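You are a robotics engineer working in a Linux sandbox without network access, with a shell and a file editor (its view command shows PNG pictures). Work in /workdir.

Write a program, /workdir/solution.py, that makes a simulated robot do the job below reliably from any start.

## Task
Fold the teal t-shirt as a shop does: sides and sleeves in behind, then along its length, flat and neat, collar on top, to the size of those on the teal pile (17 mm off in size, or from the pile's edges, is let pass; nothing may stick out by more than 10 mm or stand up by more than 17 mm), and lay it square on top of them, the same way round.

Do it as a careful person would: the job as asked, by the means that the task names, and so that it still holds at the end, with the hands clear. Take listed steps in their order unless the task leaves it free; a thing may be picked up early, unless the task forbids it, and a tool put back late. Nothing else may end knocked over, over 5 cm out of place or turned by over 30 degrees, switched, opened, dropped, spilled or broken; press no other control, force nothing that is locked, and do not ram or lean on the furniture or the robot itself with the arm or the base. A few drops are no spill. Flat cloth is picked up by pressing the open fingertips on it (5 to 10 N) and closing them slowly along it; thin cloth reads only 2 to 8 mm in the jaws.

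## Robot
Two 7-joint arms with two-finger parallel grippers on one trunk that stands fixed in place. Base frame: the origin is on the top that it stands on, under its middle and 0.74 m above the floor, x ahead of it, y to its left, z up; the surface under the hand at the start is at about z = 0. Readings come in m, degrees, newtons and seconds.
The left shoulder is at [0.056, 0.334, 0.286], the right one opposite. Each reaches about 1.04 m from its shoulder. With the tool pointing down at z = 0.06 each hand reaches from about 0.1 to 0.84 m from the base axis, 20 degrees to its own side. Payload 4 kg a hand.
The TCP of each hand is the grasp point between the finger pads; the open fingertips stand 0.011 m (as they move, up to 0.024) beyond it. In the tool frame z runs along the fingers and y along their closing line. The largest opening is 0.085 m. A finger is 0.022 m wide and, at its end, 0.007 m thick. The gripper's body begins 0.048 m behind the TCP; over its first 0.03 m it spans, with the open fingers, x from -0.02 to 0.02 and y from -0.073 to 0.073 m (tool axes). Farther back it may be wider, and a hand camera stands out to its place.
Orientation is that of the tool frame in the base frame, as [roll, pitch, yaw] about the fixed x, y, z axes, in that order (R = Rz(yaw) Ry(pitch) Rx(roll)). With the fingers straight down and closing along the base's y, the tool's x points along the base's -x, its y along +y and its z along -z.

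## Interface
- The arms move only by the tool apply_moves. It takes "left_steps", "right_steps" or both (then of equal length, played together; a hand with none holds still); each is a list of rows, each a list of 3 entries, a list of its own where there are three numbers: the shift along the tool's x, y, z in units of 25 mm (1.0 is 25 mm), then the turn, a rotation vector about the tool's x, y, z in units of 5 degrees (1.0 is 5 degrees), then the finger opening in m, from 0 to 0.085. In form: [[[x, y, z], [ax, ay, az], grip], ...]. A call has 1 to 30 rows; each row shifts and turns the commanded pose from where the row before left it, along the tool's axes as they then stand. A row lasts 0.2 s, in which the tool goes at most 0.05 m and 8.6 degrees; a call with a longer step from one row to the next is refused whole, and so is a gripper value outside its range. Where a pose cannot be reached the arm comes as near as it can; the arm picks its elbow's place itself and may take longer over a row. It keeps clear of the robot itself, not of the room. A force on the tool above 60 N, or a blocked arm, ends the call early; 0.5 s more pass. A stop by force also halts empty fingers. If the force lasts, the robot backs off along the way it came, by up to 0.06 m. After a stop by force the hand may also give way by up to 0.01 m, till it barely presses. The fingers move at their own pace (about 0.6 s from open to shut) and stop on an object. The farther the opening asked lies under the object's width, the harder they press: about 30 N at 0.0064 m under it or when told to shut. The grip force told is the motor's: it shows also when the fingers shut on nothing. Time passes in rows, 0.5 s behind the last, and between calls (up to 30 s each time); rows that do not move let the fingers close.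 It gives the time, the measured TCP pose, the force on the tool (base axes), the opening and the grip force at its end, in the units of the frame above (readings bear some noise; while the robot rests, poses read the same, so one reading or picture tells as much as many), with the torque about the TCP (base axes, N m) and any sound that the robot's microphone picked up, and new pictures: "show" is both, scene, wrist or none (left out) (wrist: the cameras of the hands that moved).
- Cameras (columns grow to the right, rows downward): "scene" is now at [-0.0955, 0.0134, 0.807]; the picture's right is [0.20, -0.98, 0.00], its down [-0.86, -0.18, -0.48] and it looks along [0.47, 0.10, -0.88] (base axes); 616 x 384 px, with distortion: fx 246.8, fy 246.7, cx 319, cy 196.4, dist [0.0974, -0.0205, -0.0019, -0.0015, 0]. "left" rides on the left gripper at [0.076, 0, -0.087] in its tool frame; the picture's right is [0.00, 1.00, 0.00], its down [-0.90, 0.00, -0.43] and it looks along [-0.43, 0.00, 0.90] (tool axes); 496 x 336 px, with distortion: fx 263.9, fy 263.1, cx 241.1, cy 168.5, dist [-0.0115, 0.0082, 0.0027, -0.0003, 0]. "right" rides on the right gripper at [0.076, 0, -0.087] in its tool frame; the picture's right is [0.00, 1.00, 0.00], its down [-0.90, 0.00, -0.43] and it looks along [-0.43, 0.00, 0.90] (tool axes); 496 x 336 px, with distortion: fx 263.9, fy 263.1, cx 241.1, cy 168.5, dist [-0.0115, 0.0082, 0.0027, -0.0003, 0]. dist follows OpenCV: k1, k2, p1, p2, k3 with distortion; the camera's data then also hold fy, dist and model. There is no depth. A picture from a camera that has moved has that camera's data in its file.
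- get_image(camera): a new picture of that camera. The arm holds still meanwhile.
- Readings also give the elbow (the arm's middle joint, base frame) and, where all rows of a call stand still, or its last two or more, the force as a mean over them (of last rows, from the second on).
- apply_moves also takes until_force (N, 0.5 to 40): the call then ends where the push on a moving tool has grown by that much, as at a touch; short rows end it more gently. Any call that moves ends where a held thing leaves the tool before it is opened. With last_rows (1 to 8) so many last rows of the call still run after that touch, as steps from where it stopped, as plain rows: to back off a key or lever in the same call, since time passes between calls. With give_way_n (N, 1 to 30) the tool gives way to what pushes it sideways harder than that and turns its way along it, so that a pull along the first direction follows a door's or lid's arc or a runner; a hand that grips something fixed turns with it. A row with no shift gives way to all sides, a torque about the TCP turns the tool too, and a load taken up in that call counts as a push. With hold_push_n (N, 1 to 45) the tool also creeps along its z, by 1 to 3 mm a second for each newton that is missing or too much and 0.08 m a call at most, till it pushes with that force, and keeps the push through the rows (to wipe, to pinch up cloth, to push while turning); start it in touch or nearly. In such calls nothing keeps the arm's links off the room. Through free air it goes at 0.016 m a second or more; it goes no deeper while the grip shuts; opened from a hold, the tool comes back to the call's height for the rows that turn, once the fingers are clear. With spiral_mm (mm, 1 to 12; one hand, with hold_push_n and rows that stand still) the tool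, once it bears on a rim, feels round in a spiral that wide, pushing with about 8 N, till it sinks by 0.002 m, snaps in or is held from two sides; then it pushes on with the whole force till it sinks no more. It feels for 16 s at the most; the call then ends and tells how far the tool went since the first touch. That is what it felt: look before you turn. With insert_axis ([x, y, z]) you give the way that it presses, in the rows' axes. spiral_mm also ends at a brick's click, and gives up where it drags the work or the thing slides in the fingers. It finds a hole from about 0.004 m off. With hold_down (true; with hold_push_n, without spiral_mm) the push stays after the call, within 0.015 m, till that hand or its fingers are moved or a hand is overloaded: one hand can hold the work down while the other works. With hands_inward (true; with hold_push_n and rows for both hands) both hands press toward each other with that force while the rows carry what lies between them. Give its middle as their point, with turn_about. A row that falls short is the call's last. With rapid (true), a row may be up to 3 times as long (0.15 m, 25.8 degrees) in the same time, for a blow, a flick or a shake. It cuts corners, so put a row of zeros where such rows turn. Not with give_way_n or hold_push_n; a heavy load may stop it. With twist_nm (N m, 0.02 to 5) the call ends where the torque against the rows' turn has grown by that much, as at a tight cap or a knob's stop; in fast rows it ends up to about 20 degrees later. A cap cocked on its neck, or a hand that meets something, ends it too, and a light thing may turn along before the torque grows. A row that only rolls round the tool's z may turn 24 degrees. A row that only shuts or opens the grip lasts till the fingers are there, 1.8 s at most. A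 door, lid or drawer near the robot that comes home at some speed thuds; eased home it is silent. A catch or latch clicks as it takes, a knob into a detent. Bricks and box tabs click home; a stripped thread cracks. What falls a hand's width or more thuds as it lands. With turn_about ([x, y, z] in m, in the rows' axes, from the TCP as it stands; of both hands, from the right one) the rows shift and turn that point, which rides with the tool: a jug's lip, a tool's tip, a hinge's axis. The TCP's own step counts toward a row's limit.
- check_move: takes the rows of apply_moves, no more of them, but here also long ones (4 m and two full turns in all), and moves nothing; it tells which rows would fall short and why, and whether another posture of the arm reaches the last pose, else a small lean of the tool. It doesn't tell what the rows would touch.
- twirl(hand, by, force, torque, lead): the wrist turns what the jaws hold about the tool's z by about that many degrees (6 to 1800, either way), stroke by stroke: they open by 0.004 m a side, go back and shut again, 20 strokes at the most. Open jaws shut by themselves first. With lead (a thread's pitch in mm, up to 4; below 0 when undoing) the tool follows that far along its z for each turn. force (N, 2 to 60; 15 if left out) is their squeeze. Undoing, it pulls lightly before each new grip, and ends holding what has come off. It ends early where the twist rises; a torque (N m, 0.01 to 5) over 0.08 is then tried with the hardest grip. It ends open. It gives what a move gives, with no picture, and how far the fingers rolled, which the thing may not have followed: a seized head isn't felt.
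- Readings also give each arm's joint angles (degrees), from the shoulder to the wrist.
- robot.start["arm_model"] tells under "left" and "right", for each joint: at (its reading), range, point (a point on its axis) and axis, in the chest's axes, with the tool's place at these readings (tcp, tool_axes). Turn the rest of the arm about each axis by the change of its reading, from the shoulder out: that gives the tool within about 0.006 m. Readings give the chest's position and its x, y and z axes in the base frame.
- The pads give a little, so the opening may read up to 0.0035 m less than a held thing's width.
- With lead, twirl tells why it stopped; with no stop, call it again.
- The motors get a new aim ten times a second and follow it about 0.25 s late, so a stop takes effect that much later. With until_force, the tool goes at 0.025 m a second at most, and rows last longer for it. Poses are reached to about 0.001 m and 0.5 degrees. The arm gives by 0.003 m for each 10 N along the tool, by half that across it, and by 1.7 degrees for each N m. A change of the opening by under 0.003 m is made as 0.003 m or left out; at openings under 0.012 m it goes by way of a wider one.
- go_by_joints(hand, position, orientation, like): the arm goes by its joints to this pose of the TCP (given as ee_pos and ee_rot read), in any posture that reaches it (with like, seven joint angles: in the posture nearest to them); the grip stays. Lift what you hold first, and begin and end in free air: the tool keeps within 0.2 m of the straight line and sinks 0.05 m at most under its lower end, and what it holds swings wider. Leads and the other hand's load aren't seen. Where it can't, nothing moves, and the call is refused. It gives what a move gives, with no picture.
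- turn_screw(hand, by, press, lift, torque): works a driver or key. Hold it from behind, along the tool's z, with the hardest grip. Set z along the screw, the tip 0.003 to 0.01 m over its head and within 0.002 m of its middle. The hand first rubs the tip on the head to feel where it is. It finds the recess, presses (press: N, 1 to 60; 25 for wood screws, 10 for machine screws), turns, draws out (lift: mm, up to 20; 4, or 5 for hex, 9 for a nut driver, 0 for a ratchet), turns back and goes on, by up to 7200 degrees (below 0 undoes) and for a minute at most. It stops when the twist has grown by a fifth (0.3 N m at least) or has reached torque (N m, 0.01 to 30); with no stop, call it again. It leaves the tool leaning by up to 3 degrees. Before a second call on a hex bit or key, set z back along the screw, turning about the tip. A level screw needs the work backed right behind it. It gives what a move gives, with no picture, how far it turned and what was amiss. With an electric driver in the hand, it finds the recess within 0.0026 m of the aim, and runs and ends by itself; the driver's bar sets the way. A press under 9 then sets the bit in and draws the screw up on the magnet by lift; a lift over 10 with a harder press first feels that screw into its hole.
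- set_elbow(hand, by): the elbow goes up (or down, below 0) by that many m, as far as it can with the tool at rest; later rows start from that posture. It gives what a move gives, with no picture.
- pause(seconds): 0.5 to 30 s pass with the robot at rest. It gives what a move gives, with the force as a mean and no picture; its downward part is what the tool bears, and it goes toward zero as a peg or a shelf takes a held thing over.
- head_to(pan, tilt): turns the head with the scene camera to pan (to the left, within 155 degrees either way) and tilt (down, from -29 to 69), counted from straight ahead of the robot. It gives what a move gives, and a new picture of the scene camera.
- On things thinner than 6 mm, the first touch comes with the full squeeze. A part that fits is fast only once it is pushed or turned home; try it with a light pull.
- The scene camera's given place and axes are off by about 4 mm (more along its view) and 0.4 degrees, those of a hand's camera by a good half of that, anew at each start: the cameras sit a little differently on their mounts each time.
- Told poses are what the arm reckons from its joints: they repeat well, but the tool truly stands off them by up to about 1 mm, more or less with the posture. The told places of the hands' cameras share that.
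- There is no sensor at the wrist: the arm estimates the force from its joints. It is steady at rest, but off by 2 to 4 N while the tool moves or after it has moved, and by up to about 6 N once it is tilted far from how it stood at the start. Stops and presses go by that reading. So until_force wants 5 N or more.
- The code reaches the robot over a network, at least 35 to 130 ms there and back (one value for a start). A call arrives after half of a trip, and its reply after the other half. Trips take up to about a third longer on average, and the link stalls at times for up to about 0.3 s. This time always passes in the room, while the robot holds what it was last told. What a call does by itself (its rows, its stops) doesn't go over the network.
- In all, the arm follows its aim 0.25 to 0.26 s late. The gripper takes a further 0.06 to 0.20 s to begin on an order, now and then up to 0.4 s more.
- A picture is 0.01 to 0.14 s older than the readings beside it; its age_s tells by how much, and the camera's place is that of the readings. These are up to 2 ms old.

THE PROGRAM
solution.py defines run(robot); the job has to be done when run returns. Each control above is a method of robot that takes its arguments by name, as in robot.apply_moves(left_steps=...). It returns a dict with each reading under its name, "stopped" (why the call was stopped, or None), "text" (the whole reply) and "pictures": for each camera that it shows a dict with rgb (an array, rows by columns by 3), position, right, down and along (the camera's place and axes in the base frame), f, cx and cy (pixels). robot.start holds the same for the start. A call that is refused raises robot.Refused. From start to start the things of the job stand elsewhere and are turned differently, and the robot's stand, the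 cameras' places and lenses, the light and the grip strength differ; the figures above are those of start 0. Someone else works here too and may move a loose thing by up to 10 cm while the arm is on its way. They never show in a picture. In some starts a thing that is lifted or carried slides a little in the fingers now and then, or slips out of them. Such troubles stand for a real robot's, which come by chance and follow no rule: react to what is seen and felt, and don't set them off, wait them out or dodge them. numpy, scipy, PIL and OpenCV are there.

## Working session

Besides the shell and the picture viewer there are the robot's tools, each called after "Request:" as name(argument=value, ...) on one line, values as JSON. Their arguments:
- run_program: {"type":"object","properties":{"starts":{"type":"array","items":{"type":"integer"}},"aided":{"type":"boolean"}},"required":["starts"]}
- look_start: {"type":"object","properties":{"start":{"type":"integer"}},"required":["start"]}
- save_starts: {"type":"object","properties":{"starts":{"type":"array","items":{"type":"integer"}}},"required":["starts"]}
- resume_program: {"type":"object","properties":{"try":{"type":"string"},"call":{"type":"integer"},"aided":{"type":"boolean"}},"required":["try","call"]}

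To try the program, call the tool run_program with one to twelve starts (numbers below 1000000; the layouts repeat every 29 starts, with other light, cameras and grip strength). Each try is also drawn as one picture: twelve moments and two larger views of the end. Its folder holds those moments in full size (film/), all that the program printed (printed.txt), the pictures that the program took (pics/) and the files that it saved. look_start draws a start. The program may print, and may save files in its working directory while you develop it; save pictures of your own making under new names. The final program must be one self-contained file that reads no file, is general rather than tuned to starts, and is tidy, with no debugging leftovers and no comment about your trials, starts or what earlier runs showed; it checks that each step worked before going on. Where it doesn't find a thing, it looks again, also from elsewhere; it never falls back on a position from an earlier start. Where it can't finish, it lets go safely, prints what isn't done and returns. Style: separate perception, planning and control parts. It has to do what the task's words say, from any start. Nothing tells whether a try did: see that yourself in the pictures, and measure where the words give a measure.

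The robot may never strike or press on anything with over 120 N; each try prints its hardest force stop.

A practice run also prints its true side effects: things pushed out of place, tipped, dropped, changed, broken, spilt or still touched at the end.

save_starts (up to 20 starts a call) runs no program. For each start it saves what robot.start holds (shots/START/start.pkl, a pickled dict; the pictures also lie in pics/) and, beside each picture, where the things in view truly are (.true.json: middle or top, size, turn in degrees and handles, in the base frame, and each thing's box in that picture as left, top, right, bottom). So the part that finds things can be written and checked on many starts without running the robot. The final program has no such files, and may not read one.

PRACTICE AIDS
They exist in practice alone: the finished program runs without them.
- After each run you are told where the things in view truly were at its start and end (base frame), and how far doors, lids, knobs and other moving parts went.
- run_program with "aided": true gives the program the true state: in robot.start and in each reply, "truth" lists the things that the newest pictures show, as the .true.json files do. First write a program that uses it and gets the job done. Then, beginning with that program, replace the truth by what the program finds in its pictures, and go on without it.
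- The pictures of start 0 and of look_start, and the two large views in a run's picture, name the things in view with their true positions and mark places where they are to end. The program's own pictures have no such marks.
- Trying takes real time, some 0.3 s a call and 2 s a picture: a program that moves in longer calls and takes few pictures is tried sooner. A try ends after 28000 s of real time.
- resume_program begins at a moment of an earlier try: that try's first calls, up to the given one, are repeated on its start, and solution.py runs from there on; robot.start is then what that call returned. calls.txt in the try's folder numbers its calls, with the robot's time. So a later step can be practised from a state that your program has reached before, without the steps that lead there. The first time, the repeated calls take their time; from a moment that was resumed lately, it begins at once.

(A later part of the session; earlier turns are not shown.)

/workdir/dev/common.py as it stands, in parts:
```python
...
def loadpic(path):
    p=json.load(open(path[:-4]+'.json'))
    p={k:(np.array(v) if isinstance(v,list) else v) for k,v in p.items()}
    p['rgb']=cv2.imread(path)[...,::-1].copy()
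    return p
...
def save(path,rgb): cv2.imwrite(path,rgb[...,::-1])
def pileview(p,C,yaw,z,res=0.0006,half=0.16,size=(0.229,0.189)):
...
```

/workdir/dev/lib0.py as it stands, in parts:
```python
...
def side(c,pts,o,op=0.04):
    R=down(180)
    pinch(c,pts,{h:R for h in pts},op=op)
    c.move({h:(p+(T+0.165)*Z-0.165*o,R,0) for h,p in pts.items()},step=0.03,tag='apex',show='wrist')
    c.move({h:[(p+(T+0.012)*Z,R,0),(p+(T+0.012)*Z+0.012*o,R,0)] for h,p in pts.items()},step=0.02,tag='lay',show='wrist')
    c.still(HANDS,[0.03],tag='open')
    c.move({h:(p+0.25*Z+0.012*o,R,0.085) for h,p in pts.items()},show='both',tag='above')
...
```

```bash
cd /workdir; ls runs/017_start10 runs/017_start10/pics; cat dev/mont.py; cat runs/017_start10/printed.txt | cut -c1-400 | head -30; cat runs/017_start10/pics/*right.json | head -60
```

```text
runs/017_start10:
calls.txt
film
film.png
pics
printed.txt
solution.py

runs/017_start10/pics:
000_left.json
000_left.png
000_right.json
000_right.png
000_scene.json
000_scene.png
005_right.json
005_right.png
006_right.json
006_right.png
007_right.json
007_right.png
007_scene.json
007_scene.png
009_right.json
009_right.png
import sys; sys.path.insert(0,'/workdir/dev')
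from common import *
run=sys.argv[1]; names=sys.argv[3:]; cols=int(sys.argv[2])
ims=[]
for n in names:
    if n.startswith('T'):
        n=n[1:]; z=0.004
        if '@' in n: n,z=n.split('@'); z=float(z)
        im=topview(loadpic(f'{run}/pics/{n}.png'),x0=0.08,x1=0.72,y0=-0.55,y1=0.3,res=0.0014,z=z)
    else:
        im=cv2.imread(f'{run}/pics/{n}.png')[...,::-1].copy()
    cv2.putText(im,n,(5,im.shape[0]-8),0,0.5,(255,255,0),1); ims.append(im)
H=max(i.shape[0] for i in ims); W=max(i.shape[1] for i in ims)
ims=[np.pad(i,((0,H-i.shape[0]),(0,W-i.shape[1]),(0,0))) for i in ims]
while len(ims)%cols: ims.append(ims[0]*0)
save('/workdir/viz/m.png',np.vstack([np.hstack(ims[i:i+cols]) for i in range(0,len(ims),cols)]))
{'name': 'folded teal t-shirt', 'centre': [0.465, -0.428, 0.031], 'size': [0.189, 0.229, 0.021], 'yaw': 109.0, 'tilt': 0, 'foot_top_z': [0.021, 0.042]}
[    5] t=9.7 L stop=None 
     l p=[0.4197, 0.2997, 0.2797] r=[180.0, -0.1, -0.1] F=[0.3, 0.1, 0.3] j7=-36.8 gap=0.0851 gf=0.1 
     r p=[0.4733, -0.2667, 0.324] r=[180.0, 0.0, 180.0] F=[0.1, 0.2, -0.2] j7=140.2 gap=0.0851 gf=0.1
[-50.4, 28.7, -81.2, 100.2, 29.3, 76.7, -36.8] [0.1771, 0.4879, 0.6582]
[    9] t=18.4 R stop=None 
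     l p=[0.4198, 0.2996, 0.2797] r=[180.0, -0.1, -0.1] F=[0.3, 0.1, 0.3] j7=-36.8 gap=0.0851 gf=0.0 
     r p=[0.4339, -0.4283, 0.3482] r=[180.0, -25.3, 0.2] F=[0.8, -0.4, 1.0] j7=-15.2 gap=0.0851 gf=0.0
[-104.7, 27.0, -112.3, 108.6, 31.5, 58.5, -15.2] [-0.0009, -0.506, 0.6642]
     TRUE [0.364, -0.059, 0.002] [[0.603, -0.214, 0.002], [0.587, 0.119, 0.002], [0.237, 0.187, 0.003], [0.262, -0.317, 0.003]] neck [0.161, -0.07, 0.002] top 0.008 1.0
[   11] t=20.2 pile2 stop=None 
     l p=[0.4197, 0.2996, 0.2797] r=[180.0, -0.1, -0.1] F=[0.3, 0.1, 0.3] j7=-36.8 gap=0.0851 gf=0.0 
     r p=[0.3742, -0.3273, 0.229] r=[179.8, -25.7, -0.2] F=[1.1, -0.6, -0.7] j7=-36.3 gap=0.0851 gf=0.1
     TRUE [0.364, -0.059, 0.002] [[0.603, -0.214, 0.002], [0.587, 0.119, 0.002], [0.237, 0.187, 0.003], [0.262, -0.317, 0.003]] neck [0.161, -0.07, 0.002] top 0.008 1.0
[   14] t=23.2 shirt stop=None 
     l p=[0.4197, 0.2996, 0.2797] r=[180.0, -0.1, -0.1] F=[0.3, 0.1, 0.3] j7=-36.8 gap=0.0851 gf=0.1 
     r p=[0.345, -0.0606, 0.3493] r=[-179.8, -25.5, -0.1] F=[-0.2, -0.7, -0.3] j7=-64.1 gap=0.0851 gf=0.0
[-97.8, -1.2, -153.4, 103.2, 22.9, 62.5, -64.1] [0.0439, -0.3161, 0.706]
[   16] t=27.8 abovepile stop=None 
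     l p=[0.4198, 0.2996, 0.2797] r=[180.0, -0.1, -0.1] F=[0.4, 0.1, 0.3] j7=-36.8 gap=0.0851 gf=0.0 
     r p=[0.5679, -0.3912, 0.0716] r=[-180.0, 0.0, 0.0] F=[0.2, 0.3, -0.7] j7=39.7 gap=0.0 gf=27.0
     TRUE [0.364, -0.059, 0.002] [[0.603, -0.214, 0.002], [0.587, 0.119, 0.002], [0.237, 0.187, 0.003], [0.262, -0.317, 0.003]] neck [0.161, -0.07, 0.002] top 0.008 1.0
[   19] t=29.6 press stop=None 
     l p=[0.4197, 0.2996, 0.2797] r=[180.0, -0.1, -0.1] F=[0.4, 0.1, 0.3] j7=-36.8 gap=0.0851 gf=0.1 
     r p=[0.5687, -0.3913, 0.0598] r=[-180.0, -0.1, 0.0] F=[0.0, -0.4, 9.7] j7=40.5 gap=0.0 gf=26.6
[{'name': 'folded teal t-shirt', 'centre': [0.465, -0.428, 0.028], 'size': [0.189, 0.229, 0.021], 'yaw': 109.0, 'tilt': 0, 'foot_top_z': [0.018, 0.039]}, {'name': 'folded teal t-shirt', 'centre': [0.457, -0.438, 0.01], 'size': [0.189, 0.229, 0.021], 'yaw': 106.0, 'tilt': 0, 'foot_top_z': [-0.002, 0.022]}]
[   20] t=31.3  stop=None 
     l p=[0.4198, 0.2996, 0.2797] r=[180.0, -0.1, -0.1] F=[0.4, 0.0, 0.3] j7=-36.8 gap=0.0851 gf=0.0 
     r p=[0.5658, -0.393, 0.237] r=[-180.0, -0.1, 0.0] F=[0.0, -0.5, -1.1] j7=32.1 gap=0.0 gf=26.8
{"position": [0.3967, -0.267, 0.411], "right": [-0.0023, 1.0, 0.0013], "down": [0.9027, 0.0015, 0.4302], "along": [0.4302, 0.0021, -0.9027], "f": 263.9, "cx": 241.1, "cy": 168.5, "fy": 263.1, "dist": [-0.0115, 0.0082, 0.0027, -0.0003, 0], "model": "radial", "age_s": 0.035}{"position": [0.4643, -0.4285, 0.4591], "right": [0.0048, -1.0, -0.0], "down": [-1.0, -0.0048, 0.0038], "along": [-0.0038, -0.0001, -1.0], "f": 263.9, "cx": 241.1, "cy": 168.5, "fy": 263.1, "dist": [-0.0115, 0.0082, 0.0027, -0.0003, 0], "model": "radial", "age_s": 0.026}{"position": [0.4037, -0.3275, 0.3401], "right": [-0.0036, -1.0, 0.0031], "down": [-1.0, 0.0036, -0.0027], "along": [0.0026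, -0.0032, -1.0], "f": 263.9, "cx": 241.1, "cy": 168.5, "fy": 263.1, "dist": [-0.0115, 0.0082, 0.0027, -0.0003, 0], "model": "radial", "age_s": 0.052}{"position": [0.3748, -0.0611, 0.4603], "right": [0.0014, -1.0, -0.0032], "down": [-1.0, -0.0014, -0.0008], "along": [0.0008, 0.0032, -1.0], "f": 263.9, "cx": 241.1, "cy": 168.5, "fy": 263.1, "dist": [-0.0115, 0.0082, 0.0027, -0.0003, 0], "model": "radial", "age_s": 0.056}{"position": [0.6434, -0.3915, 0.147], "right": [0.0012, -1.0, -0.0011], "down": [-0.9034, -0.0016, 0.4288], "along": [-0.4288, 0.0005, -0.9033], "f": 263.9, "cx": 241.1, "cy": 168.5, "fy": 263.1, "dist": [-0.0115, 0.0082, 0.0027, -0.0003, 0], "model": "radial", "age_s": 0.043}
```

```bash
cd /workdir; cat > dev/v17.py <<'E'
import sys; sys.path.insert(0,'/workdir/dev')
from common import *
import glob,ast
rows=[]
for s in (10,27,9,5):
    run=f'runs/017_start{s}'
    pl=ast.literal_eval(open(run+'/printed.txt').readline())
    fs=sorted(glob.glob(run+'/pics/*right.png'))[1:4]
    r=[]
    for f in fs[:2]:
        r.append(cv2.resize(pileview(loadpic(f),pl['centre'],pl['yaw'],0.04),(400,400)))
    if len(fs)>2:
        im=loadpic(fs[2])['rgb']; r.append(cv2.resize(im,(590,400)))
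    while len(r)<3: r.append(np.zeros((400,590 if len(r)==2 else 400,3),np.uint8))
    rows.append(np.hstack(r))
save('viz/a.png',np.vstack(rows))
E
python3 dev/v17.py
```

```text
(no output)
```

View /workdir/viz/a.png

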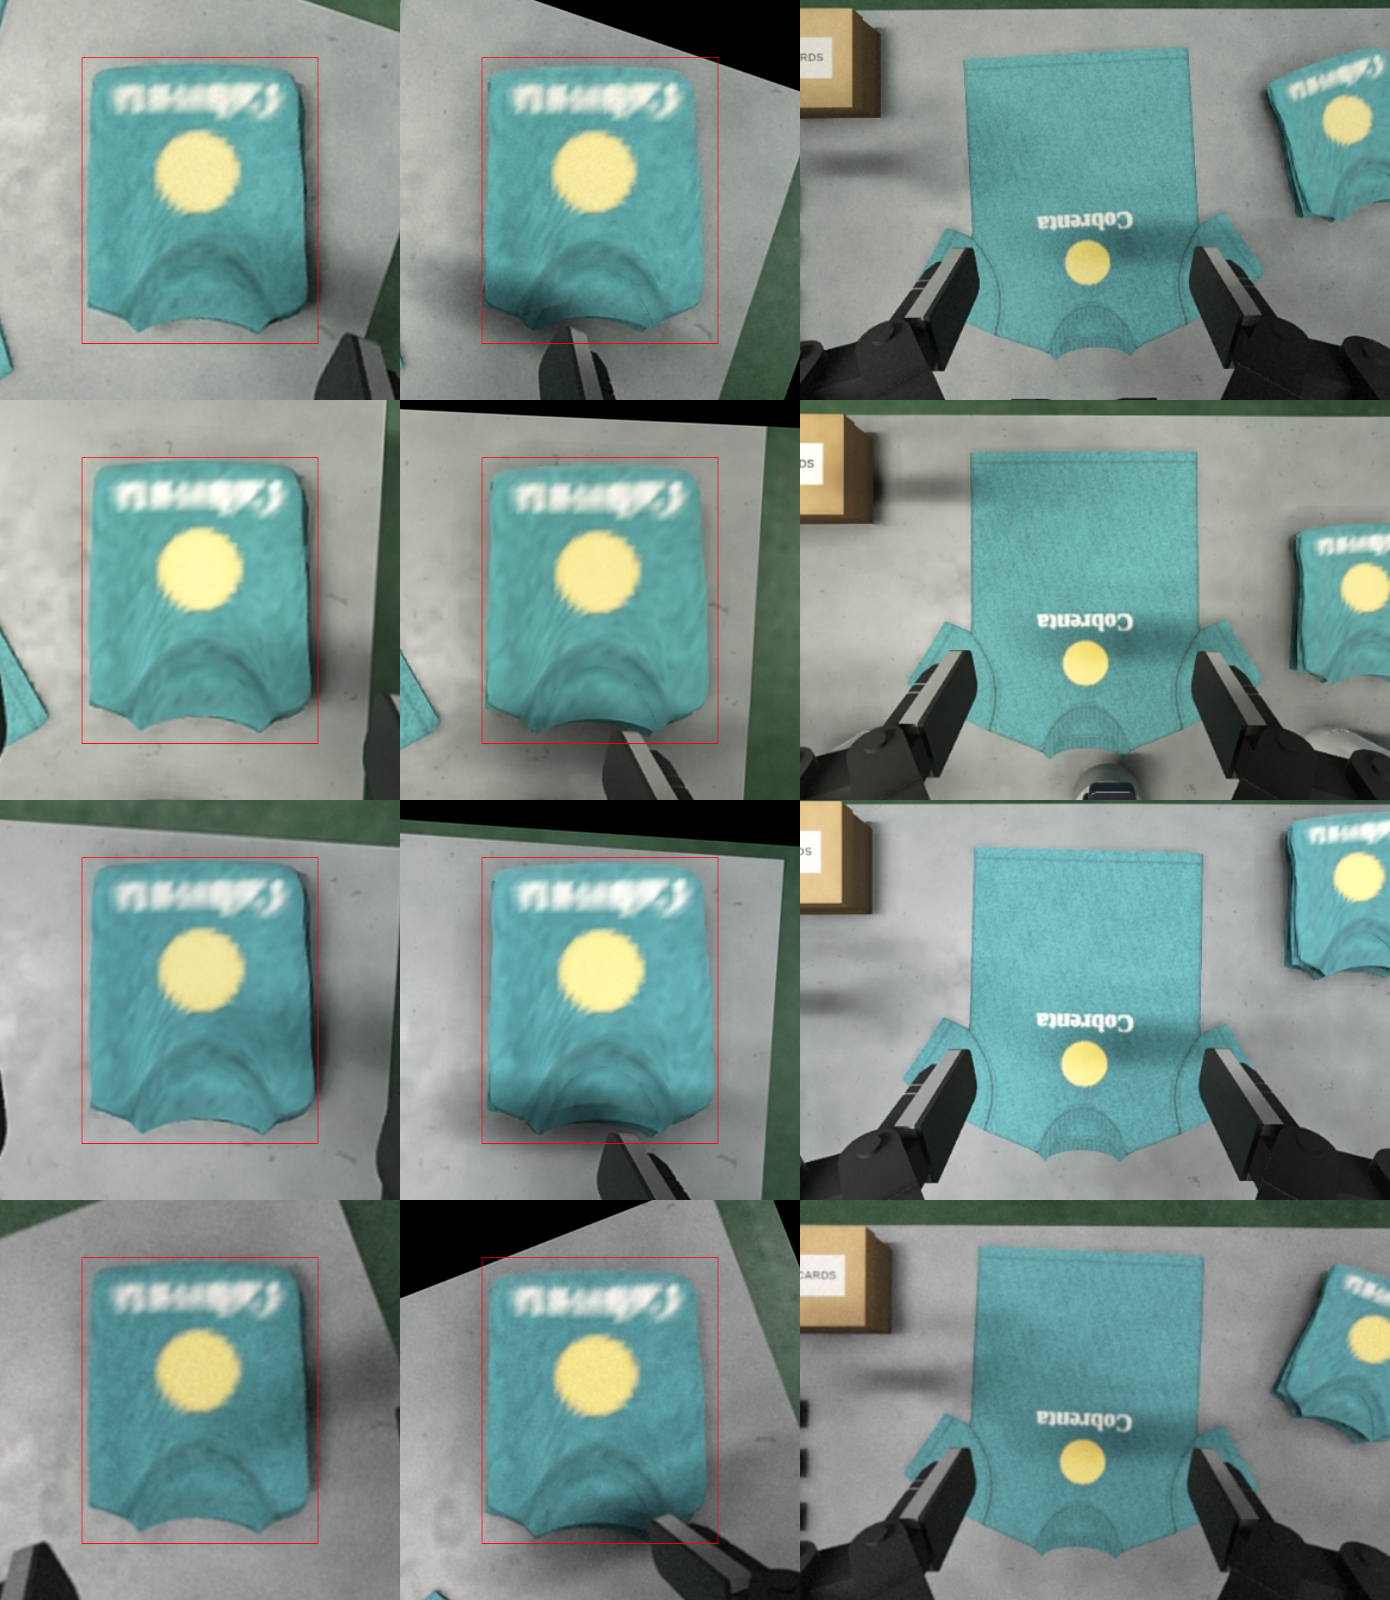

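```bash
cd /workdir; cat dev/reach.py; python3 - <<'E'
import pickle,json
d=pickle.load(open('shots/6/start.pkl','rb'))
print(d.keys())
print(json.dumps(d['arm_model']['left'])[:2500])
print(d['text'][:1800])
E
ls shots/6 shots/6/pics; cat shots/6/pics/*scene.true.json | head -c 2500
```

```text
import json,numpy as np
from scipy.spatial.transform import Rotation as Rot
S=np.array([0.058,0.333,0.286]); L=0.309+0.024
for s in range(29):
    t=json.load(open(f'shots/{s}/pics/000_scene.true.json'))['things']
    p=max([x for x in t if x['name'].startswith('folded')],key=lambda x:x['centre'][2])
    sh=[x for x in t if x['name']=='teal t-shirt'][0]
    a=np.radians(p['yaw']-90); u=np.array([np.cos(a),np.sin(a),0]); v=np.array([-u[1],u[0],0]); Z=np.array([0,0,1.])
    C=np.array(p['centre']); C[2]=0.062
    P=C+0.10*u+0.065*v
    out=[]
    for th,ph in[(0,0),(20,0),(30,0),(45,0),(60,0),(45,15),(45,30),(60,30)]:
        d=Rot.from_rotvec(-v*np.radians(ph)).apply(np.cos(np.radians(th))*Z+np.sin(np.radians(th))*v)
        out.append(np.linalg.norm(P+L*d-S))
    N=C-0.12*u
    near=min(np.linalg.norm((N+k*v)[:2]-[0.06,-0.33]) for k in(0.065,-0.065))
    print(s,p['centre'][:2],p['yaw']-90,' '.join(f'{o:.3f}' for o in out),'| near %.3f'%near,'neck',sh['neck'][:2])
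dict_keys(['stopped', 'text', 't', 'left_ee_pos', 'left_ee_rot', 'left_ft_force', 'left_torque', 'left_finger_gap', 'left_gripper_force', 'left_joint angles', 'left_elbow', 'right_ee_pos', 'right_ee_rot', 'right_ft_force', 'right_torque', 'right_finger_gap', 'right_gripper_force', 'right_joint angles', 'right_elbow', 'chest position', 'chest axes', 'head pan, tilt', 'pictures', 'arm_model'])
{"at": [-14.37, 15.48, -42.76, 99.47, 11.3, 69.4, 148.62], "range": [[-175.0, 175.0], [-126.0, 126.0], [-175.0, 175.0], [2.0, 145.0], [-175.0, 175.0], [-117.0, 117.0], [-175.0, 175.0]], "point": [[0.06, 0.33, -0.1283], [0.0587, 0.3352, 0.0], [0.1115, 0.3553, 0.2028], [0.163, 0.3637, 0.4067], [0.3268, 0.2567, 0.3345], [0.4114, 0.205, 0.2972], [0.4115, 0.2052, 0.1298]], "axis": [[0.0, 0.0, -1.0], [-0.2481, 0.9687, 0.0], [0.2586, 0.0662, 0.9637], [0.4517, 0.8736, -0.1812], [0.7997, -0.4865, -0.3518], [0.5205, 0.8539, 0.0023], [0.0012, 0.002, -1.0]], "slides": [false, false, false, false, false, false, false], "tcp": [0.4117, 0.2055, -0.0123], "tool_axes": [[-1.0, -0.0004, -0.0012], [-0.0004, 1.0, 0.002], [0.0012, 0.002, -1.0]]}
t: 0.0
left_ee_pos: [0.4119, 0.2054, 0.2733]
left_ee_rot: [179.9, 0.1, 180.0]
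left_ft_force: [0.0, 0.0, 0.0]
left_torque: [0.0, 0.0, 0.0]
left_finger_gap: 0.0851
left_gripper_force: 0.1
left_joint angles: [-14.4, 15.5, -42.8, 99.5, 11.3, 69.4, 148.6]
left_elbow: [0.1629, 0.364, 0.6919]
right_ee_pos: [0.5039, -0.2038, 0.2785]
right_ee_rot: [-180.0, 0.1, 180.0]
right_ft_force: [0.0, 0.0, 0.0]
right_torque: [0.0, 0.0, 0.0]
right_finger_gap: 0.0851
right_gripper_force: 0.1
right_joint angles: [-16.8, 31.7, -54.3, 82.6, 25.8, 78.7, 141.6]
right_elbow: [0.2651, -0.3999, 0.6471]
chest position: [0.0, 0.0001, 0.2857]
chest axes: [[1.0, -0.0002, 0.0], [0.0002, 1.0, 0.0], [0.0, 0.0, 1.0]]
head pan, tilt: [-2.2, 60.1]
shots/6:
pics
start.pkl

shots/6/pics:
000_left.json
000_left.png
000_left.true.json
000_right.json
000_right.png
000_right.true.json
000_scene.json
000_scene.png
000_scene.true.json
{"time_s": 0.0, "things": [{"name": "teal t-shirt", "centre": [0.384, 0.017, 0.002], "corners": [[0.615, -0.15, 0.002], [0.616, 0.183, 0.002], [0.27, 0.269, 0.003], [0.269, -0.235, 0.003]], "top_z": 0.008, "own_corners": [[0.615, -0.15, 0.002], [0.616, 0.183, 0.002], [0.27, 0.269, 0.003], [0.269, -0.235, 0.003]], "lies_open": 1.0, "neck": [0.181, 0.017, 0.002], "box": [241, 149, 382, 250]}, {"name": "folded teal t-shirt", "centre": [0.383, -0.374, 0.031], "size": [0.189, 0.229, 0.021], "yaw": 94.0, "tilt": 0, "foot_top_z": [0.021, 0.042], "box": [385, 164, 446, 217]}, {"name": "dye lot cards box", "centre": [0.565, 0.385, 0.03], "size": [0.19, 0.13, 0.06], "yaw": -90.0, "tilt": 0, "foot_top_z": [0.0, 0.06], "box": [191, 138, 249, 174]}, {"name": "folded teal t-shirt", "centre": [0.371, -0.38, 0.01], "size": [0.189, 0.229, 0.021], "yaw": 91.0, "tilt": 0, "foot_top_z": [-0.002, 0.022], "box": [387, 178, 445, 220]}, {"name": "purple shade leaf", "centre": [0.386, 0.495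, 0.016], "size": [0.16, 0.042, 0.004], "yaw": -91.0, "tilt": 0, "foot_top_z": [0.014, 0.018], "box": [160, 191, 208, 201]}, {"name": "orange shade leaf", "centre": [0.312, 0.495, 0.016], "size": [0.16, 0.042, 0.004], "yaw": -89.0, "tilt": 0, "foot_top_z": [0.014, 0.018], "box": [153, 207, 204, 220]}, {"name": "leaf rest", "centre": [0.275, 0.495, 0.007], "size": [0.13, 0.29, 0.014], "yaw": -90.0, "tilt": 0, "foot_top_z": [0.0, 0.014], "box": [153, 188, 207, 247]}, {"name": "blue shade leaf", "centre": [0.238, 0.495, 0.016], "size": [0.16, 0.042, 0.004], "yaw": -93.0, "tilt": 0, "foot_top_z": [0.014, 0.018], "box": [146, 226, 199, 239]}]}
```

```bash
cd /workdir; tail -45 runs/016_start6/solution.py; cat runs/016_start6/calls.txt | head -30; tail -30 runs/015_start6/solution.py
```

```text
    return (np.array([xy[0],xy[1],z])-R@np.array([0.076,0,-0.087]),R,0.085)
def third(c,M,C,pyaw,d=0.05,spread=0.0,op=0.05,thl=45,thr=0,lift=0.27,back=0.025,f=7):
    Rs={'left':hold(0,thl,0),'right':hold(0,thr,0)}
    c.move({'left':((M[0],M[1]+0.14,0.15),Rs['left'],op),'right':((M[0],M[1]-0.10,0.15),Rs['right'],op)},tag='swap')
    P={h:tcp(M+sg*d*Y,Rs[h])-T*Z for h,sg in(('left',1),('right',-1))}
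    P['left']+=0.004*Y
    pinch(c,P,Rs,op=op,z0=0.028,f=f)
    def go(ws,g=0,**k):
        G={}
        for h,sg,th in(('left',1,thl),('right',-1,thr)):
            G[h]=[]
            for p,yaw,ph in ws:
                a=np.radians(yaw); v=np.array([-np.sin(a),np.cos(a),0]); R=hold(yaw,th,ph)
                G[h].append((tcp(p+sg*(d+spread)*v,R),R,g))
        c.move(G,**k)
    a=np.radians(pyaw); u=np.array([np.cos(a),np.sin(a),0])
    E=C+u*(0.1145-back)
    go([(M+lift*Z,0,0),(E-0.215*u+0.24*Z,pyaw,0)],step=0.03,tag='over',show='wrist')
    go([(E-0.215*u+0.21*Z,pyaw,0),(E-0.025*u+0.02*Z,pyaw,20),(E+0.02*Z,pyaw,20)],step=0.025,tag='lay')
    c.still(HANDS,[0.03],tag='open')
    go([(E+0.03*u+0.04*Z,pyaw,20),(E+0.03*u+0.2*Z,pyaw,0)],g=0.03,tag='up')
    c.move({'left':((0.4,-0.1,0.1),Rot.from_euler('x',-65,degrees=True).as_matrix()@down(90),0.085),'right':look_down(c,'right',C-0.05*X,0.42)},show='wrist',tag='away')
def ext(g): return 0.024-0.0568+np.sqrt(0.057**2-(g/2-0.0053)**2)
def pinch(c,pts,Rs,op=0.04,z0=0.028,f=7,dg=0.007):
    hs=list(pts)
    off={h:(T-ext(op))*Rs[h][:,2] for h in hs}
    c.move({h:[(pts[h]+off[h]+0.08*Z,Rs[h],op),(pts[h]+off[h]+z0*Z,Rs[h],op)] for h in hs},tag='near')
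    g=[op]*3+list(np.arange(op-dg,0.011,-dg))+[0,0,0]
    e=-np.diff([ext(x) for x in [op]+g])/0.025
    for h in hs: c.grip[h]=0
    c.last=c.r.apply_moves(**{h+'_steps':[[[0,0,float(dz)+0.001],[0,0,0],float(x)] for x,dz in zip(g,e)] for h in hs},hold_push_n=f)
    c.log('pinch')
def run(robot):
    c=Ctl(robot)
    roll(c,{'left':180,'right':-180})
    R=down(180)
    pts={'right':np.array([0.213,0.017-0.095,0]),'left':np.array([0.595,0.017-0.095,0])}
    c.move({'left':((0.585,0.1,0.2),R,0.06),'right':((0.25,-0.15,0.2),R,0.06)},tag='swap')
    pinch(c,pts,{h:R for h in pts},op=0.06,f=8,dg=0.005)
    c.move({h:(p+(T+0.03)*Z+0.02*Y,R,0) for h,p in pts.items()},step=0.02,tag='lift',show='wrist')
    c.move({h:(p+(T+0.155)*Z+0.155*Y,R,0) for h,p in pts.items()},step=0.03,tag='apex',show='wrist')
    c.move({h:[(p+(T+0.012)*Z,R,0),(p+(T+0.012)*Z-0.012*Y,R,0)] for h,p in pts.items()},step=0.02,tag='lay',show='wrist')
    c.still(HANDS,[0.025],tag='open')
    c.move({h:[(p+(T+0.018)*Z-0.05*Y,R,0.025),(p+0.1*Z-0.05*Y,R,0.085)] for h,p in pts.items()},step=0.02,tag='above')
    c.move({'left':((0.645,-0.07,0.06),R,0.085),'right':((0.3,-0.15,0.3),R,0.085)},show='wrist',tag='look')
1 3.1 s apply_moves
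2 5.3 s apply_moves
3 7.5 s apply_moves
4 16.5 s apply_moves
5 17.5 s apply_moves
6 19.5 s apply_moves
7 22.7 s apply_moves
8 23.9 s apply_moves
9 26.0 s apply_moves
10 27.8 s apply_moves
        c.move(G,**k)
    a=np.radians(pyaw); u=np.array([np.cos(a),np.sin(a),0])
    E=C+u*(0.1145-back)
    go([(M+lift*Z,0,0),(E-0.215*u+0.24*Z,pyaw,0)],step=0.03,tag='over',show='wrist')
    go([(E-0.215*u+0.21*Z,pyaw,0),(E-0.025*u+0.02*Z,pyaw,20),(E+0.02*Z,pyaw,20)],step=0.025,tag='lay')
    c.still(HANDS,[0.03],tag='open')
    go([(E+0.03*u+0.04*Z,pyaw,20),(E+0.03*u+0.2*Z,pyaw,0)],g=0.03,tag='up')
    c.move({'left':((0.4,-0.1,0.1),Rot.from_euler('x',-65,degrees=True).as_matrix()@down(90),0.085),'right':look_down(c,'right',C-0.05*X,0.42)},show='wrist',tag='away')
def ext(g): return 0.024-0.0568+np.sqrt(0.057**2-(g/2-0.0053)**2)
def pinch(c,pts,Rs,op=0.04,z0=0.028,f=7,dg=0.007):
    hs=list(pts)
    off={h:(T-ext(op))*Rs[h][:,2] for h in hs}
    c.move({h:[(pts[h]+off[h]+0.08*Z,Rs[h],op),(pts[h]+off[h]+z0*Z,Rs[h],op)] for h in hs},tag='near')
    g=[op]*3+list(np.arange(op-dg,0.011,-dg))+[0,0,0]
    e=-np.diff([ext(x) for x in [op]+g])/0.025
    for h in hs: c.grip[h]=0
    c.last=c.r.apply_moves(**{h+'_steps':[[[0,0,float(dz)+0.001],[0,0,0],float(x)] for x,dz in zip(g,e)] for h in hs},hold_push_n=f)
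    c.log('pinch')
def run(robot):
    c=Ctl(robot)
    # left camera looks at the hem's cross-section from beyond the hem
    RL=Rot.from_euler('y',0,degrees=True).as_matrix()@down(180)
    c.move({'left':((0.645,-0.05,0.06),RL,0.085),'right':((0.5,-0.2,0.2),down(90),0.0)},tag='look',show='wrist')
    c.move({'left':((0.6,0.2,0.15),down(180),0.0),'right':((0.595,-0.06,0.1),down(90),0.0)},tag='over')
    for x in(0.6,0.58,0.56):
        c.move({'right':[((x,-0.064,0.05),down(90),0.0),((x,-0.064,0.03),down(90),0.0)]},tag='down')
        c.last=robot.apply_moves(right_steps=[[[0,0,0],[0,0,0],0]]*6,hold_push_n=20); c.log('press')
        c.last=robot.apply_moves(right_steps=[[[0,0,-1.2],[0,0,0],0]])
    c.move({'right':((0.5,-0.2,0.2),down(90),0.0)},tag='away')
    c.move({'left':((0.645,-0.05,0.06),RL,0.085)},tag='look',show='wrist')
```

```bash
mkdir -p /workdir/src && cd /workdir && cat > src/a_head.py <<'E'
"""Fold the teal t-shirt as a shop does and lay it on the teal pile.

The shirt stays face up throughout. Each fold is draped: both hands pinch the
fold line, lift it till the part beyond hangs free, and lay it back so that
this part ends up underneath. The lengthwise fold is draped straight onto the
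pile.
"""
from collections import namedtuple

import cv2
import numpy as np
from scipy import ndimage
from scipy.spatial.transform import Rotation

HANDS = ("left", "right")
UP = np.array([0.0, 0.0, 1.0])


class Failure(Exception):
    """A step did not work; the text says what is wrong."""


def unit(vector):
    return vector / np.linalg.norm(vector)


def turn(axis, degrees):
    return Rotation.from_rotvec(np.radians(degrees) * unit(axis)).as_matrix()


class Frame:
    """Level axes on a shirt: s runs from the collar to the hem, t to the left."""

    def __init__(self, origin, heading):
        self.origin = np.array([origin[0], origin[1], 0.0])
        self.heading = heading
        self.along, self.across = turn(UP, heading).T[:2]

    def point(self, s, t, z=0.0):
        return self.origin + s * self.along + t * self.across + z * UP

    def coordinates(self, points):
        offset = np.asarray(points)[..., :2] - self.origin[:2]
        return offset @ self.along[:2], offset @ self.across[:2]


E
cat > src/b_perception.py <<'E'
# --------------------------------------------------------------------------
# Perception
# --------------------------------------------------------------------------

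CELL = 0.001                              # m per cell of a top view
VIEW_X, VIEW_Y = (-0.05, 0.95), (-0.75, 0.75)
TEAL_LEVEL = 0.22
FOLDED_AREA = (0.018, 0.062)              # m^2 that a folded shirt covers

Patch = namedtuple("Patch", "outline area centre disc lettering")


def project(picture, points):
    """Pixel columns and rows of base-frame points; far outside where unseen."""
    offset = points - np.asarray(picture["position"], np.float32)
    depth = offset @ np.asarray(picture["along"], np.float32)
    safe = np.maximum(depth, 0.01)
    x = offset @ np.asarray(picture["right"], np.float32) / safe
    y = offset @ np.asarray(picture["down"], np.float32) / safe
    k1, k2, p1, p2, k3 = (float(k) for k in picture.get("dist", [0] * 5))
    r2 = np.minimum(x * x + y * y, 4.0)
    gain = 1 + r2 * (k1 + r2 * (k2 + r2 * k3))
    column = picture["f"] * (x * gain + 2 * p1 * x * y + p2 * (r2 + 2 * x * x))
    row = picture.get("fy", picture["f"]) * (
        y * gain + p1 * (r2 + 2 * y * y) + 2 * p2 * x * y)
    unseen = (depth <= 0.01) | (r2 > 3.2)
    return (np.where(unseen, -1e4, column + picture["cx"]).astype(np.float32),
            np.where(unseen, -1e4, row + picture["cy"]).astype(np.float32))


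def cells_to_base(cells):
    return np.asarray(cells, float) * CELL + (VIEW_X[0], VIEW_Y[0])


def round_kernel(diameter):
    size = int(diameter / CELL) | 1
    return cv2.getStructuringElement(cv2.MORPH_ELLIPSE, (size, size))


def finger_mask(picture):
    """Pixels of a hand camera that its own open fingers may cover."""
    rows, columns = np.indices(picture["rgb"].shape[:2])
    x = (columns - picture["cx"]) / picture["f"]
    y = (rows - picture["cy"]) / picture["f"]
    return (np.abs(x) > 0.30) & (y > 0.10)


class TopView:
    """A picture redrawn on the level plane at a given height, sorted by colour."""

    def __init__(self, picture, height, on_hand=True):
        self.height = height
        self.camera = np.asarray(picture["position"], float)
        x, y = np.meshgrid(np.arange(*VIEW_X, CELL, dtype=np.float32),
                           np.arange(*VIEW_Y, CELL, dtype=np.float32), indexing="ij")
        columns, rows = project(picture, np.dstack([x, y, np.full_like(x, height)]))
        rgb = cv2.GaussianBlur(np.asarray(picture["rgb"], np.float32), (0, 0), 0.6)
        clear = np.ones(rgb.shape[:2], np.uint8)
        if on_hand:
            clear[finger_mask(picture)] = 0
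        self.seen = cv2.remap(clear, columns, rows, cv2.INTER_NEAREST) > 0
        self.rgb = cv2.remap(rgb, columns, rows, cv2.INTER_LINEAR)
        red, green, blue = np.moveaxis(self.rgb, 2, 0)
        self.teal = ((np.minimum(green, blue) - red) / (np.maximum(green, blue) + 10)
                     > TEAL_LEVEL)
        self.yellow = (np.minimum(red, green) - blue) / (np.maximum(red, green) + 10) > 0.1

    def patches(self):
        """Teal things, largest first; things that merely touch are kept apart."""
        printed = ndimage.binary_fill_holes(self.teal).astype(np.uint8)
        cloth = cv2.morphologyEx(printed, cv2.MORPH_OPEN, round_kernel(0.005))
        cores, count = ndimage.label(cv2.erode(cloth, round_kernel(0.06)))
        if count == 0:
            return []
        distance, nearest = ndimage.distance_transform_edt(cores == 0, return_indices=True)
        owner = cores[tuple(nearest)] * (cloth > 0) * (distance < 0.08 / CELL)
        found = [self._describe(owner == label) for label in range(1, count + 1)]
        return sorted(found, key=lambda patch: -patch.area)

    def _describe(self, mask):
        contours, _ = cv2.findContours(mask.astype(np.uint8), cv2.RETR_EXTERNAL,
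                                       cv2.CHAIN_APPROX_NONE)
        rim = max(contours, key=len)[:, 0, ::-1]
        well_seen = cv2.erode(self.seen.astype(np.uint8), round_kernel(0.007)) > 0
        rim = rim[well_seen[tuple(rim.T)]]
        disc = self._largest_blob(self.yellow & mask, 0.001)
        return Patch(outline=cells_to_base(rim),
                     area=mask.sum() * CELL ** 2,
                     centre=self._middle(mask),
                     disc=self._middle(disc),
                     lettering=self._middle(self._lettering(mask, disc)))

    def _lettering(self, mask, disc):
        """The white word that is printed next to the disc, on its hem side."""
        if disc is None:
            return None
        from_disc = cv2.distanceTransform((~disc).astype(np.uint8), cv2.DIST_L2, 3) * CELL
        inner = cv2.erode(mask.astype(np.uint8), round_kernel(0.012)) > 0
        red = self.rgb[..., 0]
        cloth_red, disc_red = np.median(red[mask & self.teal]), np.median(red[disc])
        white = (inner & (from_disc > 0.009) & (from_disc < 0.075)
                 & (red > cloth_red + 0.35 * (disc_red - cloth_red)))
        return white if white.sum() * CELL ** 2 > 0.0002 else None

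    @staticmethod
    def _largest_blob(mask, least_area):
        labels, count = ndimage.label(mask)
        if count == 0:
            return None
        blob = labels == 1 + np.argmax(np.bincount(labels[mask])[1:])
        return blob if blob.sum() * CELL ** 2 >= least_area else None

    @staticmethod
    def _middle(mask):
        return None if mask is None else cells_to_base(np.argwhere(mask).mean(axis=0))


def fit_line(x, y, tolerance=0.003):
    """Slope and offset of the straight line that most of the points follow."""
    if len(x) < 20 or np.ptp(x) < 0.03:
        raise Failure("an edge of the shirt is out of sight")
    best = None
    for slope in np.arange(-0.3, 0.3, 0.01):
        offsets = np.sort(y - slope * x)
        support = np.searchsorted(offsets, offsets + 2 * tolerance) - np.arange(len(x))
        if best is None or support.max() > best[0]:
            best = support.max(), slope, offsets[support.argmax()] + tolerance
    near = np.abs(y - best[1] * x - best[2]) <= tolerance * 1.5
    return np.polyfit(x[near], y[near], 1)


class Shape:
    """Outline of a shirt, flat or folded, in axes through its printed disc."""

    def __init__(self, patch):
        if patch.disc is None or patch.lettering is None:
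            raise Failure("the print on the shirt's front is not in sight")
        self.patch = patch
        way = patch.lettering - patch.disc
        self._set_frame(np.degrees(np.arctan2(way[1], way[0])))
        for _ in range(2):
            self._set_frame(self.frame.heading + self._heading_error())

    def _set_frame(self, heading):
        self.frame = Frame(self.patch.disc, heading)
        self.s, self.t = self.frame.coordinates(self.patch.outline)
        middle = np.abs(self.t) < 0.07
        if not (middle & (self.s < 0)).any() or not (middle & (self.s > 0)).any():
            raise Failure("an end of the shirt is out of sight")
        self.collar = np.mean([self.s[middle & (side * self.t > 0)].min() for side in (1, -1)])
        self.end = np.median(self.s[(np.abs(self.t) < 0.06) & (self.s > 0)])
        self.length = self.end - self.collar

    def _heading_error(self):
        start = self.collar + (0.22 if self.length > 0.35 else 0.04)
        slopes = [self.side_line(side, start, self.end - 0.025)[0] for side in (1, -1)]
        return np.degrees(np.arctan(np.mean(slopes)))

    def side_line(self, side, start, stop):
        """The left (+1) or right (-1) edge between two values of s, as t(s)."""
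        chosen = (side * self.t > 0.03) & (self.s > start) & (self.s < stop)
        return fit_line(self.s[chosen], self.t[chosen])

    def half_width(self, side, s, span=0.02):
        """How far the cloth reaches to one side about a value of s; nan if unseen."""
        chosen = (side * self.t > 0.03) & (np.abs(self.s - s) < span)
        return np.percentile(side * self.t[chosen], 75) if chosen.sum() > 8 else np.nan

    def width(self, s, span=0.02):
        return self.half_width(1, s, span) + self.half_width(-1, s, span)


def crossing_height(first, second):
    """Height of a mark that two cameras see; each is given as (camera, point on ray)."""
    starts, slopes = [], []
    for camera, point in (first, second):
        slope = (point[:2] - camera[:2]) / (point[2] - camera[2])
        starts.append(camera[:2] - slope * camera[2])
        slopes.append(slope)
    spread = slopes[0] - slopes[1]
    return float((starts[1] - starts[0]) @ spread / (spread @ spread))


E
cat > dev/tp.py <<'E'
import sys; sys.path.insert(0,'/workdir/dev')
import common, glob, ast, time, pickle, json
exec(open('/workdir/src/a_head.py').read()+open('/workdir/src/b_perception.py').read())
if __name__=='__main__':
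  for s in (10,27,9,5):
    run=f'runs/017_start{s}'
    pl=ast.literal_eval(open(run+'/printed.txt').readline())
    fs=sorted(glob.glob(run+'/pics/*right.png'))[1:4]
    T=Frame(pl['centre'],pl['yaw']-90); rays=[]
    for f in fs[:2]:
        t0=time.time(); v=TopView(common.loadpic(f),0.035); ps=v.patches()
        p=min(ps,key=lambda p:np.linalg.norm(p.centre-pl['centre'][:2])); sh=Shape(p)
        rays.append((v.camera,np.append(p.disc,0.035)))
        print(s,'t %.2f'%(time.time()-t0),'dhead %.1f'%(sh.frame.heading-T.heading),'disc',np.round(T.coordinates(p.disc),4),'collar %.4f end %.4f'%(sh.collar,sh.end),'hw',[round(sh.half_width(k,x),4) for x in(-0.08,0.05) for k in(1,-1)],'area %.4f'%p.area)
    print('  h',crossing_height(*rays))
    v=TopView(common.loadpic(fs[2]),0.003); p=v.patches()[0]; sh=Shape(p)
    tr=[t for t in json.load(open(f'shots/{s}/pics/000_scene.true.json'))['things'] if t['name']=='teal t-shirt'][0]
    a=np.array(tr['own_corners']); w=a[1]-a[0]; hd=np.degrees(np.arctan2(-w[0],w[1]))
    print('  shirt head %.2f true %.2f'%(sh.frame.heading,hd),'neck',np.round(sh.frame.coordinates(tr['neck']),4),'hem',np.round(sh.frame.coordinates(a[:2]),4).tolist(),'collar %.4f end %.4f'%(sh.collar,sh.end),sh.half_width(1,0.25),sh.half_width(-1,0.25),p.area)
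  for s in range(29):
    d=pickle.load(open(f'shots/{s}/start.pkl','rb')); th=json.load(open(f'shots/{s}/pics/000_scene.true.json'))['things']
    pl=max([x for x in th if x['name'].startswith('folded')],key=lambda x:x['centre'][2]); sh=[x for x in th if x['name']=='teal t-shirt'][0]
    ps=TopView(d['pictures']['scene'],0.01,False).patches()
    print(s,sh['centre'][:2],pl['centre'][:2],[(round(p.area,3),p.centre.round(3).tolist(),p.disc is not None,p.lettering is not None) for p in ps])
E
python3 dev/tp.py
```

```text
10 t 0.34 dhead 0.4 disc [0.0227 0.0023] collar -0.1294 end 0.0859 hw [np.float64(0.0886), np.float64(0.0897), np.float64(0.0858), np.float64(0.0862)] area 0.0358
10 t 0.28 dhead 0.4 disc [0.0233 0.0031] collar -0.1285 end 0.0846 hw [np.float64(0.0915), np.float64(0.088), np.float64(0.0854), np.float64(0.0822)] area 0.0353
  h 0.033467704177342364
  shirt head 3.29 true 2.75 neck [-0.1253 -0.0026] hem [[0.3078, 0.3109], [-0.1717, 0.1616]] collar -0.1376 end 0.3066 0.16382234816359426 0.1632035183966509 0.141821
27 t 0.22 dhead 0.4 disc [0.0248 0.0004] collar -0.1295 end 0.0860 hw [np.float64(0.0885), np.float64(0.0902), np.float64(0.0858), np.float64(0.0868)] area 0.0362
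27 t 0.22 dhead 1.5 disc [0.0235 0.0005] collar -0.0241 end 0.0853 hw [np.float64(0.0926), np.float64(0.0873), np.float64(0.0853), np.float64(0.0841)] area 0.0361
  h 0.03279109275962648
  shirt head 0.08 true 0.52 neck [-0.1283 -0.0022] hem [[0.3074, 0.3049], [-0.1668, 0.1662]] collar -0.1368 end 0.3087 0.16424745434906413 0.1647725163313295 0.143489
9 t 0.23 dhead 0.9 disc [ 0.0241 -0.0008] collar -0.1311 end 0.0874 hw [np.float64(0.0905), np.float64(0.0912), np.float64(0.0875), np.float64(0.0878)] area 0.0372
9 t 0.24 dhead 1.0 disc [ 0.0246 -0.0024] collar -0.0251 end 0.0863 hw [np.float64(0.0934), np.float64(0.0901), np.float64(0.0875), np.float64(0.0846)] area 0.0373
  h 0.03910005749666577
  shirt head -1.33 true -1.55 neck [-0.1256 -0.001 ] hem [[0.3084, 0.3096], [-0.168, 0.1642]] collar -0.1392 end 0.3117 0.16658275389536373 0.16605969020573483 0.147724
5 t 0.23 dhead 0.5 disc [0.0236 0.0016] collar -0.1292 end 0.0860 hw [np.float64(0.0884), np.float64(0.0891), np.float64(0.086), np.float64(0.0864)] area 0.0358
5 t 0.23 dhead 1.2 disc [0.0216 0.0021] collar -0.1295 end 0.0840 hw [np.float64(0.0904), np.float64(0.0877), np.float64(0.0854), np.float64(0.0829)] area 0.0356
  h 0.03022727737870528
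  shirt head -2.62 true -2.41 neck [-0.1291 -0.0044] hem [[0.3059, 0.3047], [-0.1686, 0.1647]] collar -0.1363 end 0.3075 0.16366401547986745 0.16356954215709488 0.14238199999999998
0 [0.376, 0.048] [0.528, -0.328] [(np.float64(0.152), [0.38, 0.048], True, True), (np.float64(0.028), [0.51, -0.332], False, False)]
1 [0.399, 0.039] [0.38, -0.352] [(np.float64(0.153), [0.401, 0.041], True, True), (np.float64(0.027), [0.356, -0.362], False, False)]
2 [0.395, -0.006] [0.501, -0.336] [(np.float64(0.157), [0.4, -0.01], True, True), (np.float64(0.038), [0.505, -0.351], True, False)]
3 [0.398, -0.01] [0.511, -0.411] [(np.float64(0.146), [0.394, -0.013], True, True), (np.float64(0.027), [0.487, -0.424], False, False)]
4 [0.405, 0.04] [0.517, -0.342] [(np.float64(0.16), [0.414, 0.035], True, True), (np.float64(0.039), [0.524, -0.362], True, False)]
5 [0.393, 0.007] [0.471, -0.38] [(np.float64(0.151), [0.384, 0.015], True, True), (np.float64(0.037), [0.456, -0.372], True, False)]
6 [0.384, 0.017] [0.383, -0.374] [(np.float64(0.154), [0.379, 0.009], True, True), (np.float64(0.038), [0.372, -0.39], True, False)]
7 [0.342, 0.092] [0.296, -0.301] [(np.float64(0.154), [0.35, 0.096], True, True), (np.float64(0.041), [0.307, -0.305], True, True)]
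8 [0.422, 0.1] [0.501, -0.24] [(np.float64(0.154), [0.432, 0.099], True, True), (np.float64(0.028), [0.489, -0.253], False, False)]
9 [0.412, -0.117] [0.57, -0.489] [(np.float64(0.153), [0.415, -0.115], True, True), (np.float64(0.029), [0.553, -0.499], False, False)]
10 [0.364, -0.059] [0.465, -0.428] [(np.float64(0.155), [0.362, -0.058], True, True), (np.float64(0.04), [0.465, -0.437], True, False)]
11 [0.403, -0.067] [0.427, -0.432] [(np.float64(0.149), [0.404, -0.056], True, True), (np.float64(0.028), [0.408, -0.438], False, False)]
12 [0.39, 0.003] [0.409, -0.375] [(np.float64(0.159), [0.398, 0.007], True, True), (np.float64(0.043), [0.427, -0.386], True, True)]
13 [0.357, 0.009] [0.355, -0.377] [(np.float64(0.154), [0.362, 0.007], True, True), (np.float64(0.038), [0.356, -0.389], True, False)]
14 [0.448, 0.045] [0.509, -0.35] [(np.float64(0.149), [0.448, 0.041], True, True), (np.float64(0.027), [0.49, -0.351], False, False)]
15 [0.321, 0.091] [0.413, -0.285] [(np.float64(0.154), [0.322, 0.09], True, True), (np.float64(0.038), [0.411, -0.291], True, False)]
16 [0.357, -0.058] [0.362, -0.442] [(np.float64(0.151), [0.362, -0.051], True, True), (np.float64(0.036), [0.363, -0.446], True, False)]
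17 [0.37, -0.014] [0.493, -0.367] [(np.float64(0.15), [0.367, -0.01], True, True), (np.float64(0.026), [0.468, -0.369], False, False)]
18 [0.391, 0.002] [0.39, -0.396] [(np.float64(0.157), [0.398, -0.0], True, True), (np.float64(0.038), [0.393, -0.406], True, False)]
19 [0.332, 0.0] [0.363, -0.4] [(np.float64(0.155), [0.333, 0.005], True, True), (np.float64(0.042), [0.371, -0.405], True, True)]
20 [0.469, 0.003] [0.496, -0.412] [(np.float64(0.155), [0.469, 0.004], True, True), (np.float64(0.038), [0.493, -0.418], True, False)]
21 [0.338, -0.015] [0.48, -0.388] [(np.float64(0.151), [0.344, -0.018], True, True), (np.float64(0.027), [0.466, -0.403], False, False)]
22 [0.373, -0.019] [0.485, -0.362] [(np.float64(0.161), [0.382, -0.015], True, True), (np.float64(0.039), [0.491, -0.368], True, False)]
23 [0.36, 0.061] [0.408, -0.325] [(np.float64(0.157), [0.371, 0.059], False, False), (np.float64(0.038), [0.415, -0.339], True, False)]
24 [0.366, -0.016] [0.45, -0.4] [(np.float64(0.156), [0.374, -0.026], True, True), (np.float64(0.039), [0.452, -0.423], True, False)]
25 [0.399, -0.001] [0.439, -0.364] [(np.float64(0.157), [0.405, 0.01], True, True), (np.float64(0.039), [0.442, -0.364], True, False)]
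26 [0.329, -0.019] [0.504, -0.401] [(np.float64(0.153), [0.326, -0.019], True, True), (np.float64(0.037), [0.495, -0.41], True, False)]
27 [0.276, 0.031] [0.285, -0.354] [(np.float64(0.154), [0.279, 0.034], True, True), (np.float64(0.041), [0.29, -0.358], True, True)]
28 [0.403, -0.05] [0.564, -0.399] [(np.float64(0.155), [0.408, -0.053], True, True), (np.float64(0.037), [0.564, -0.411], True, False)]
```

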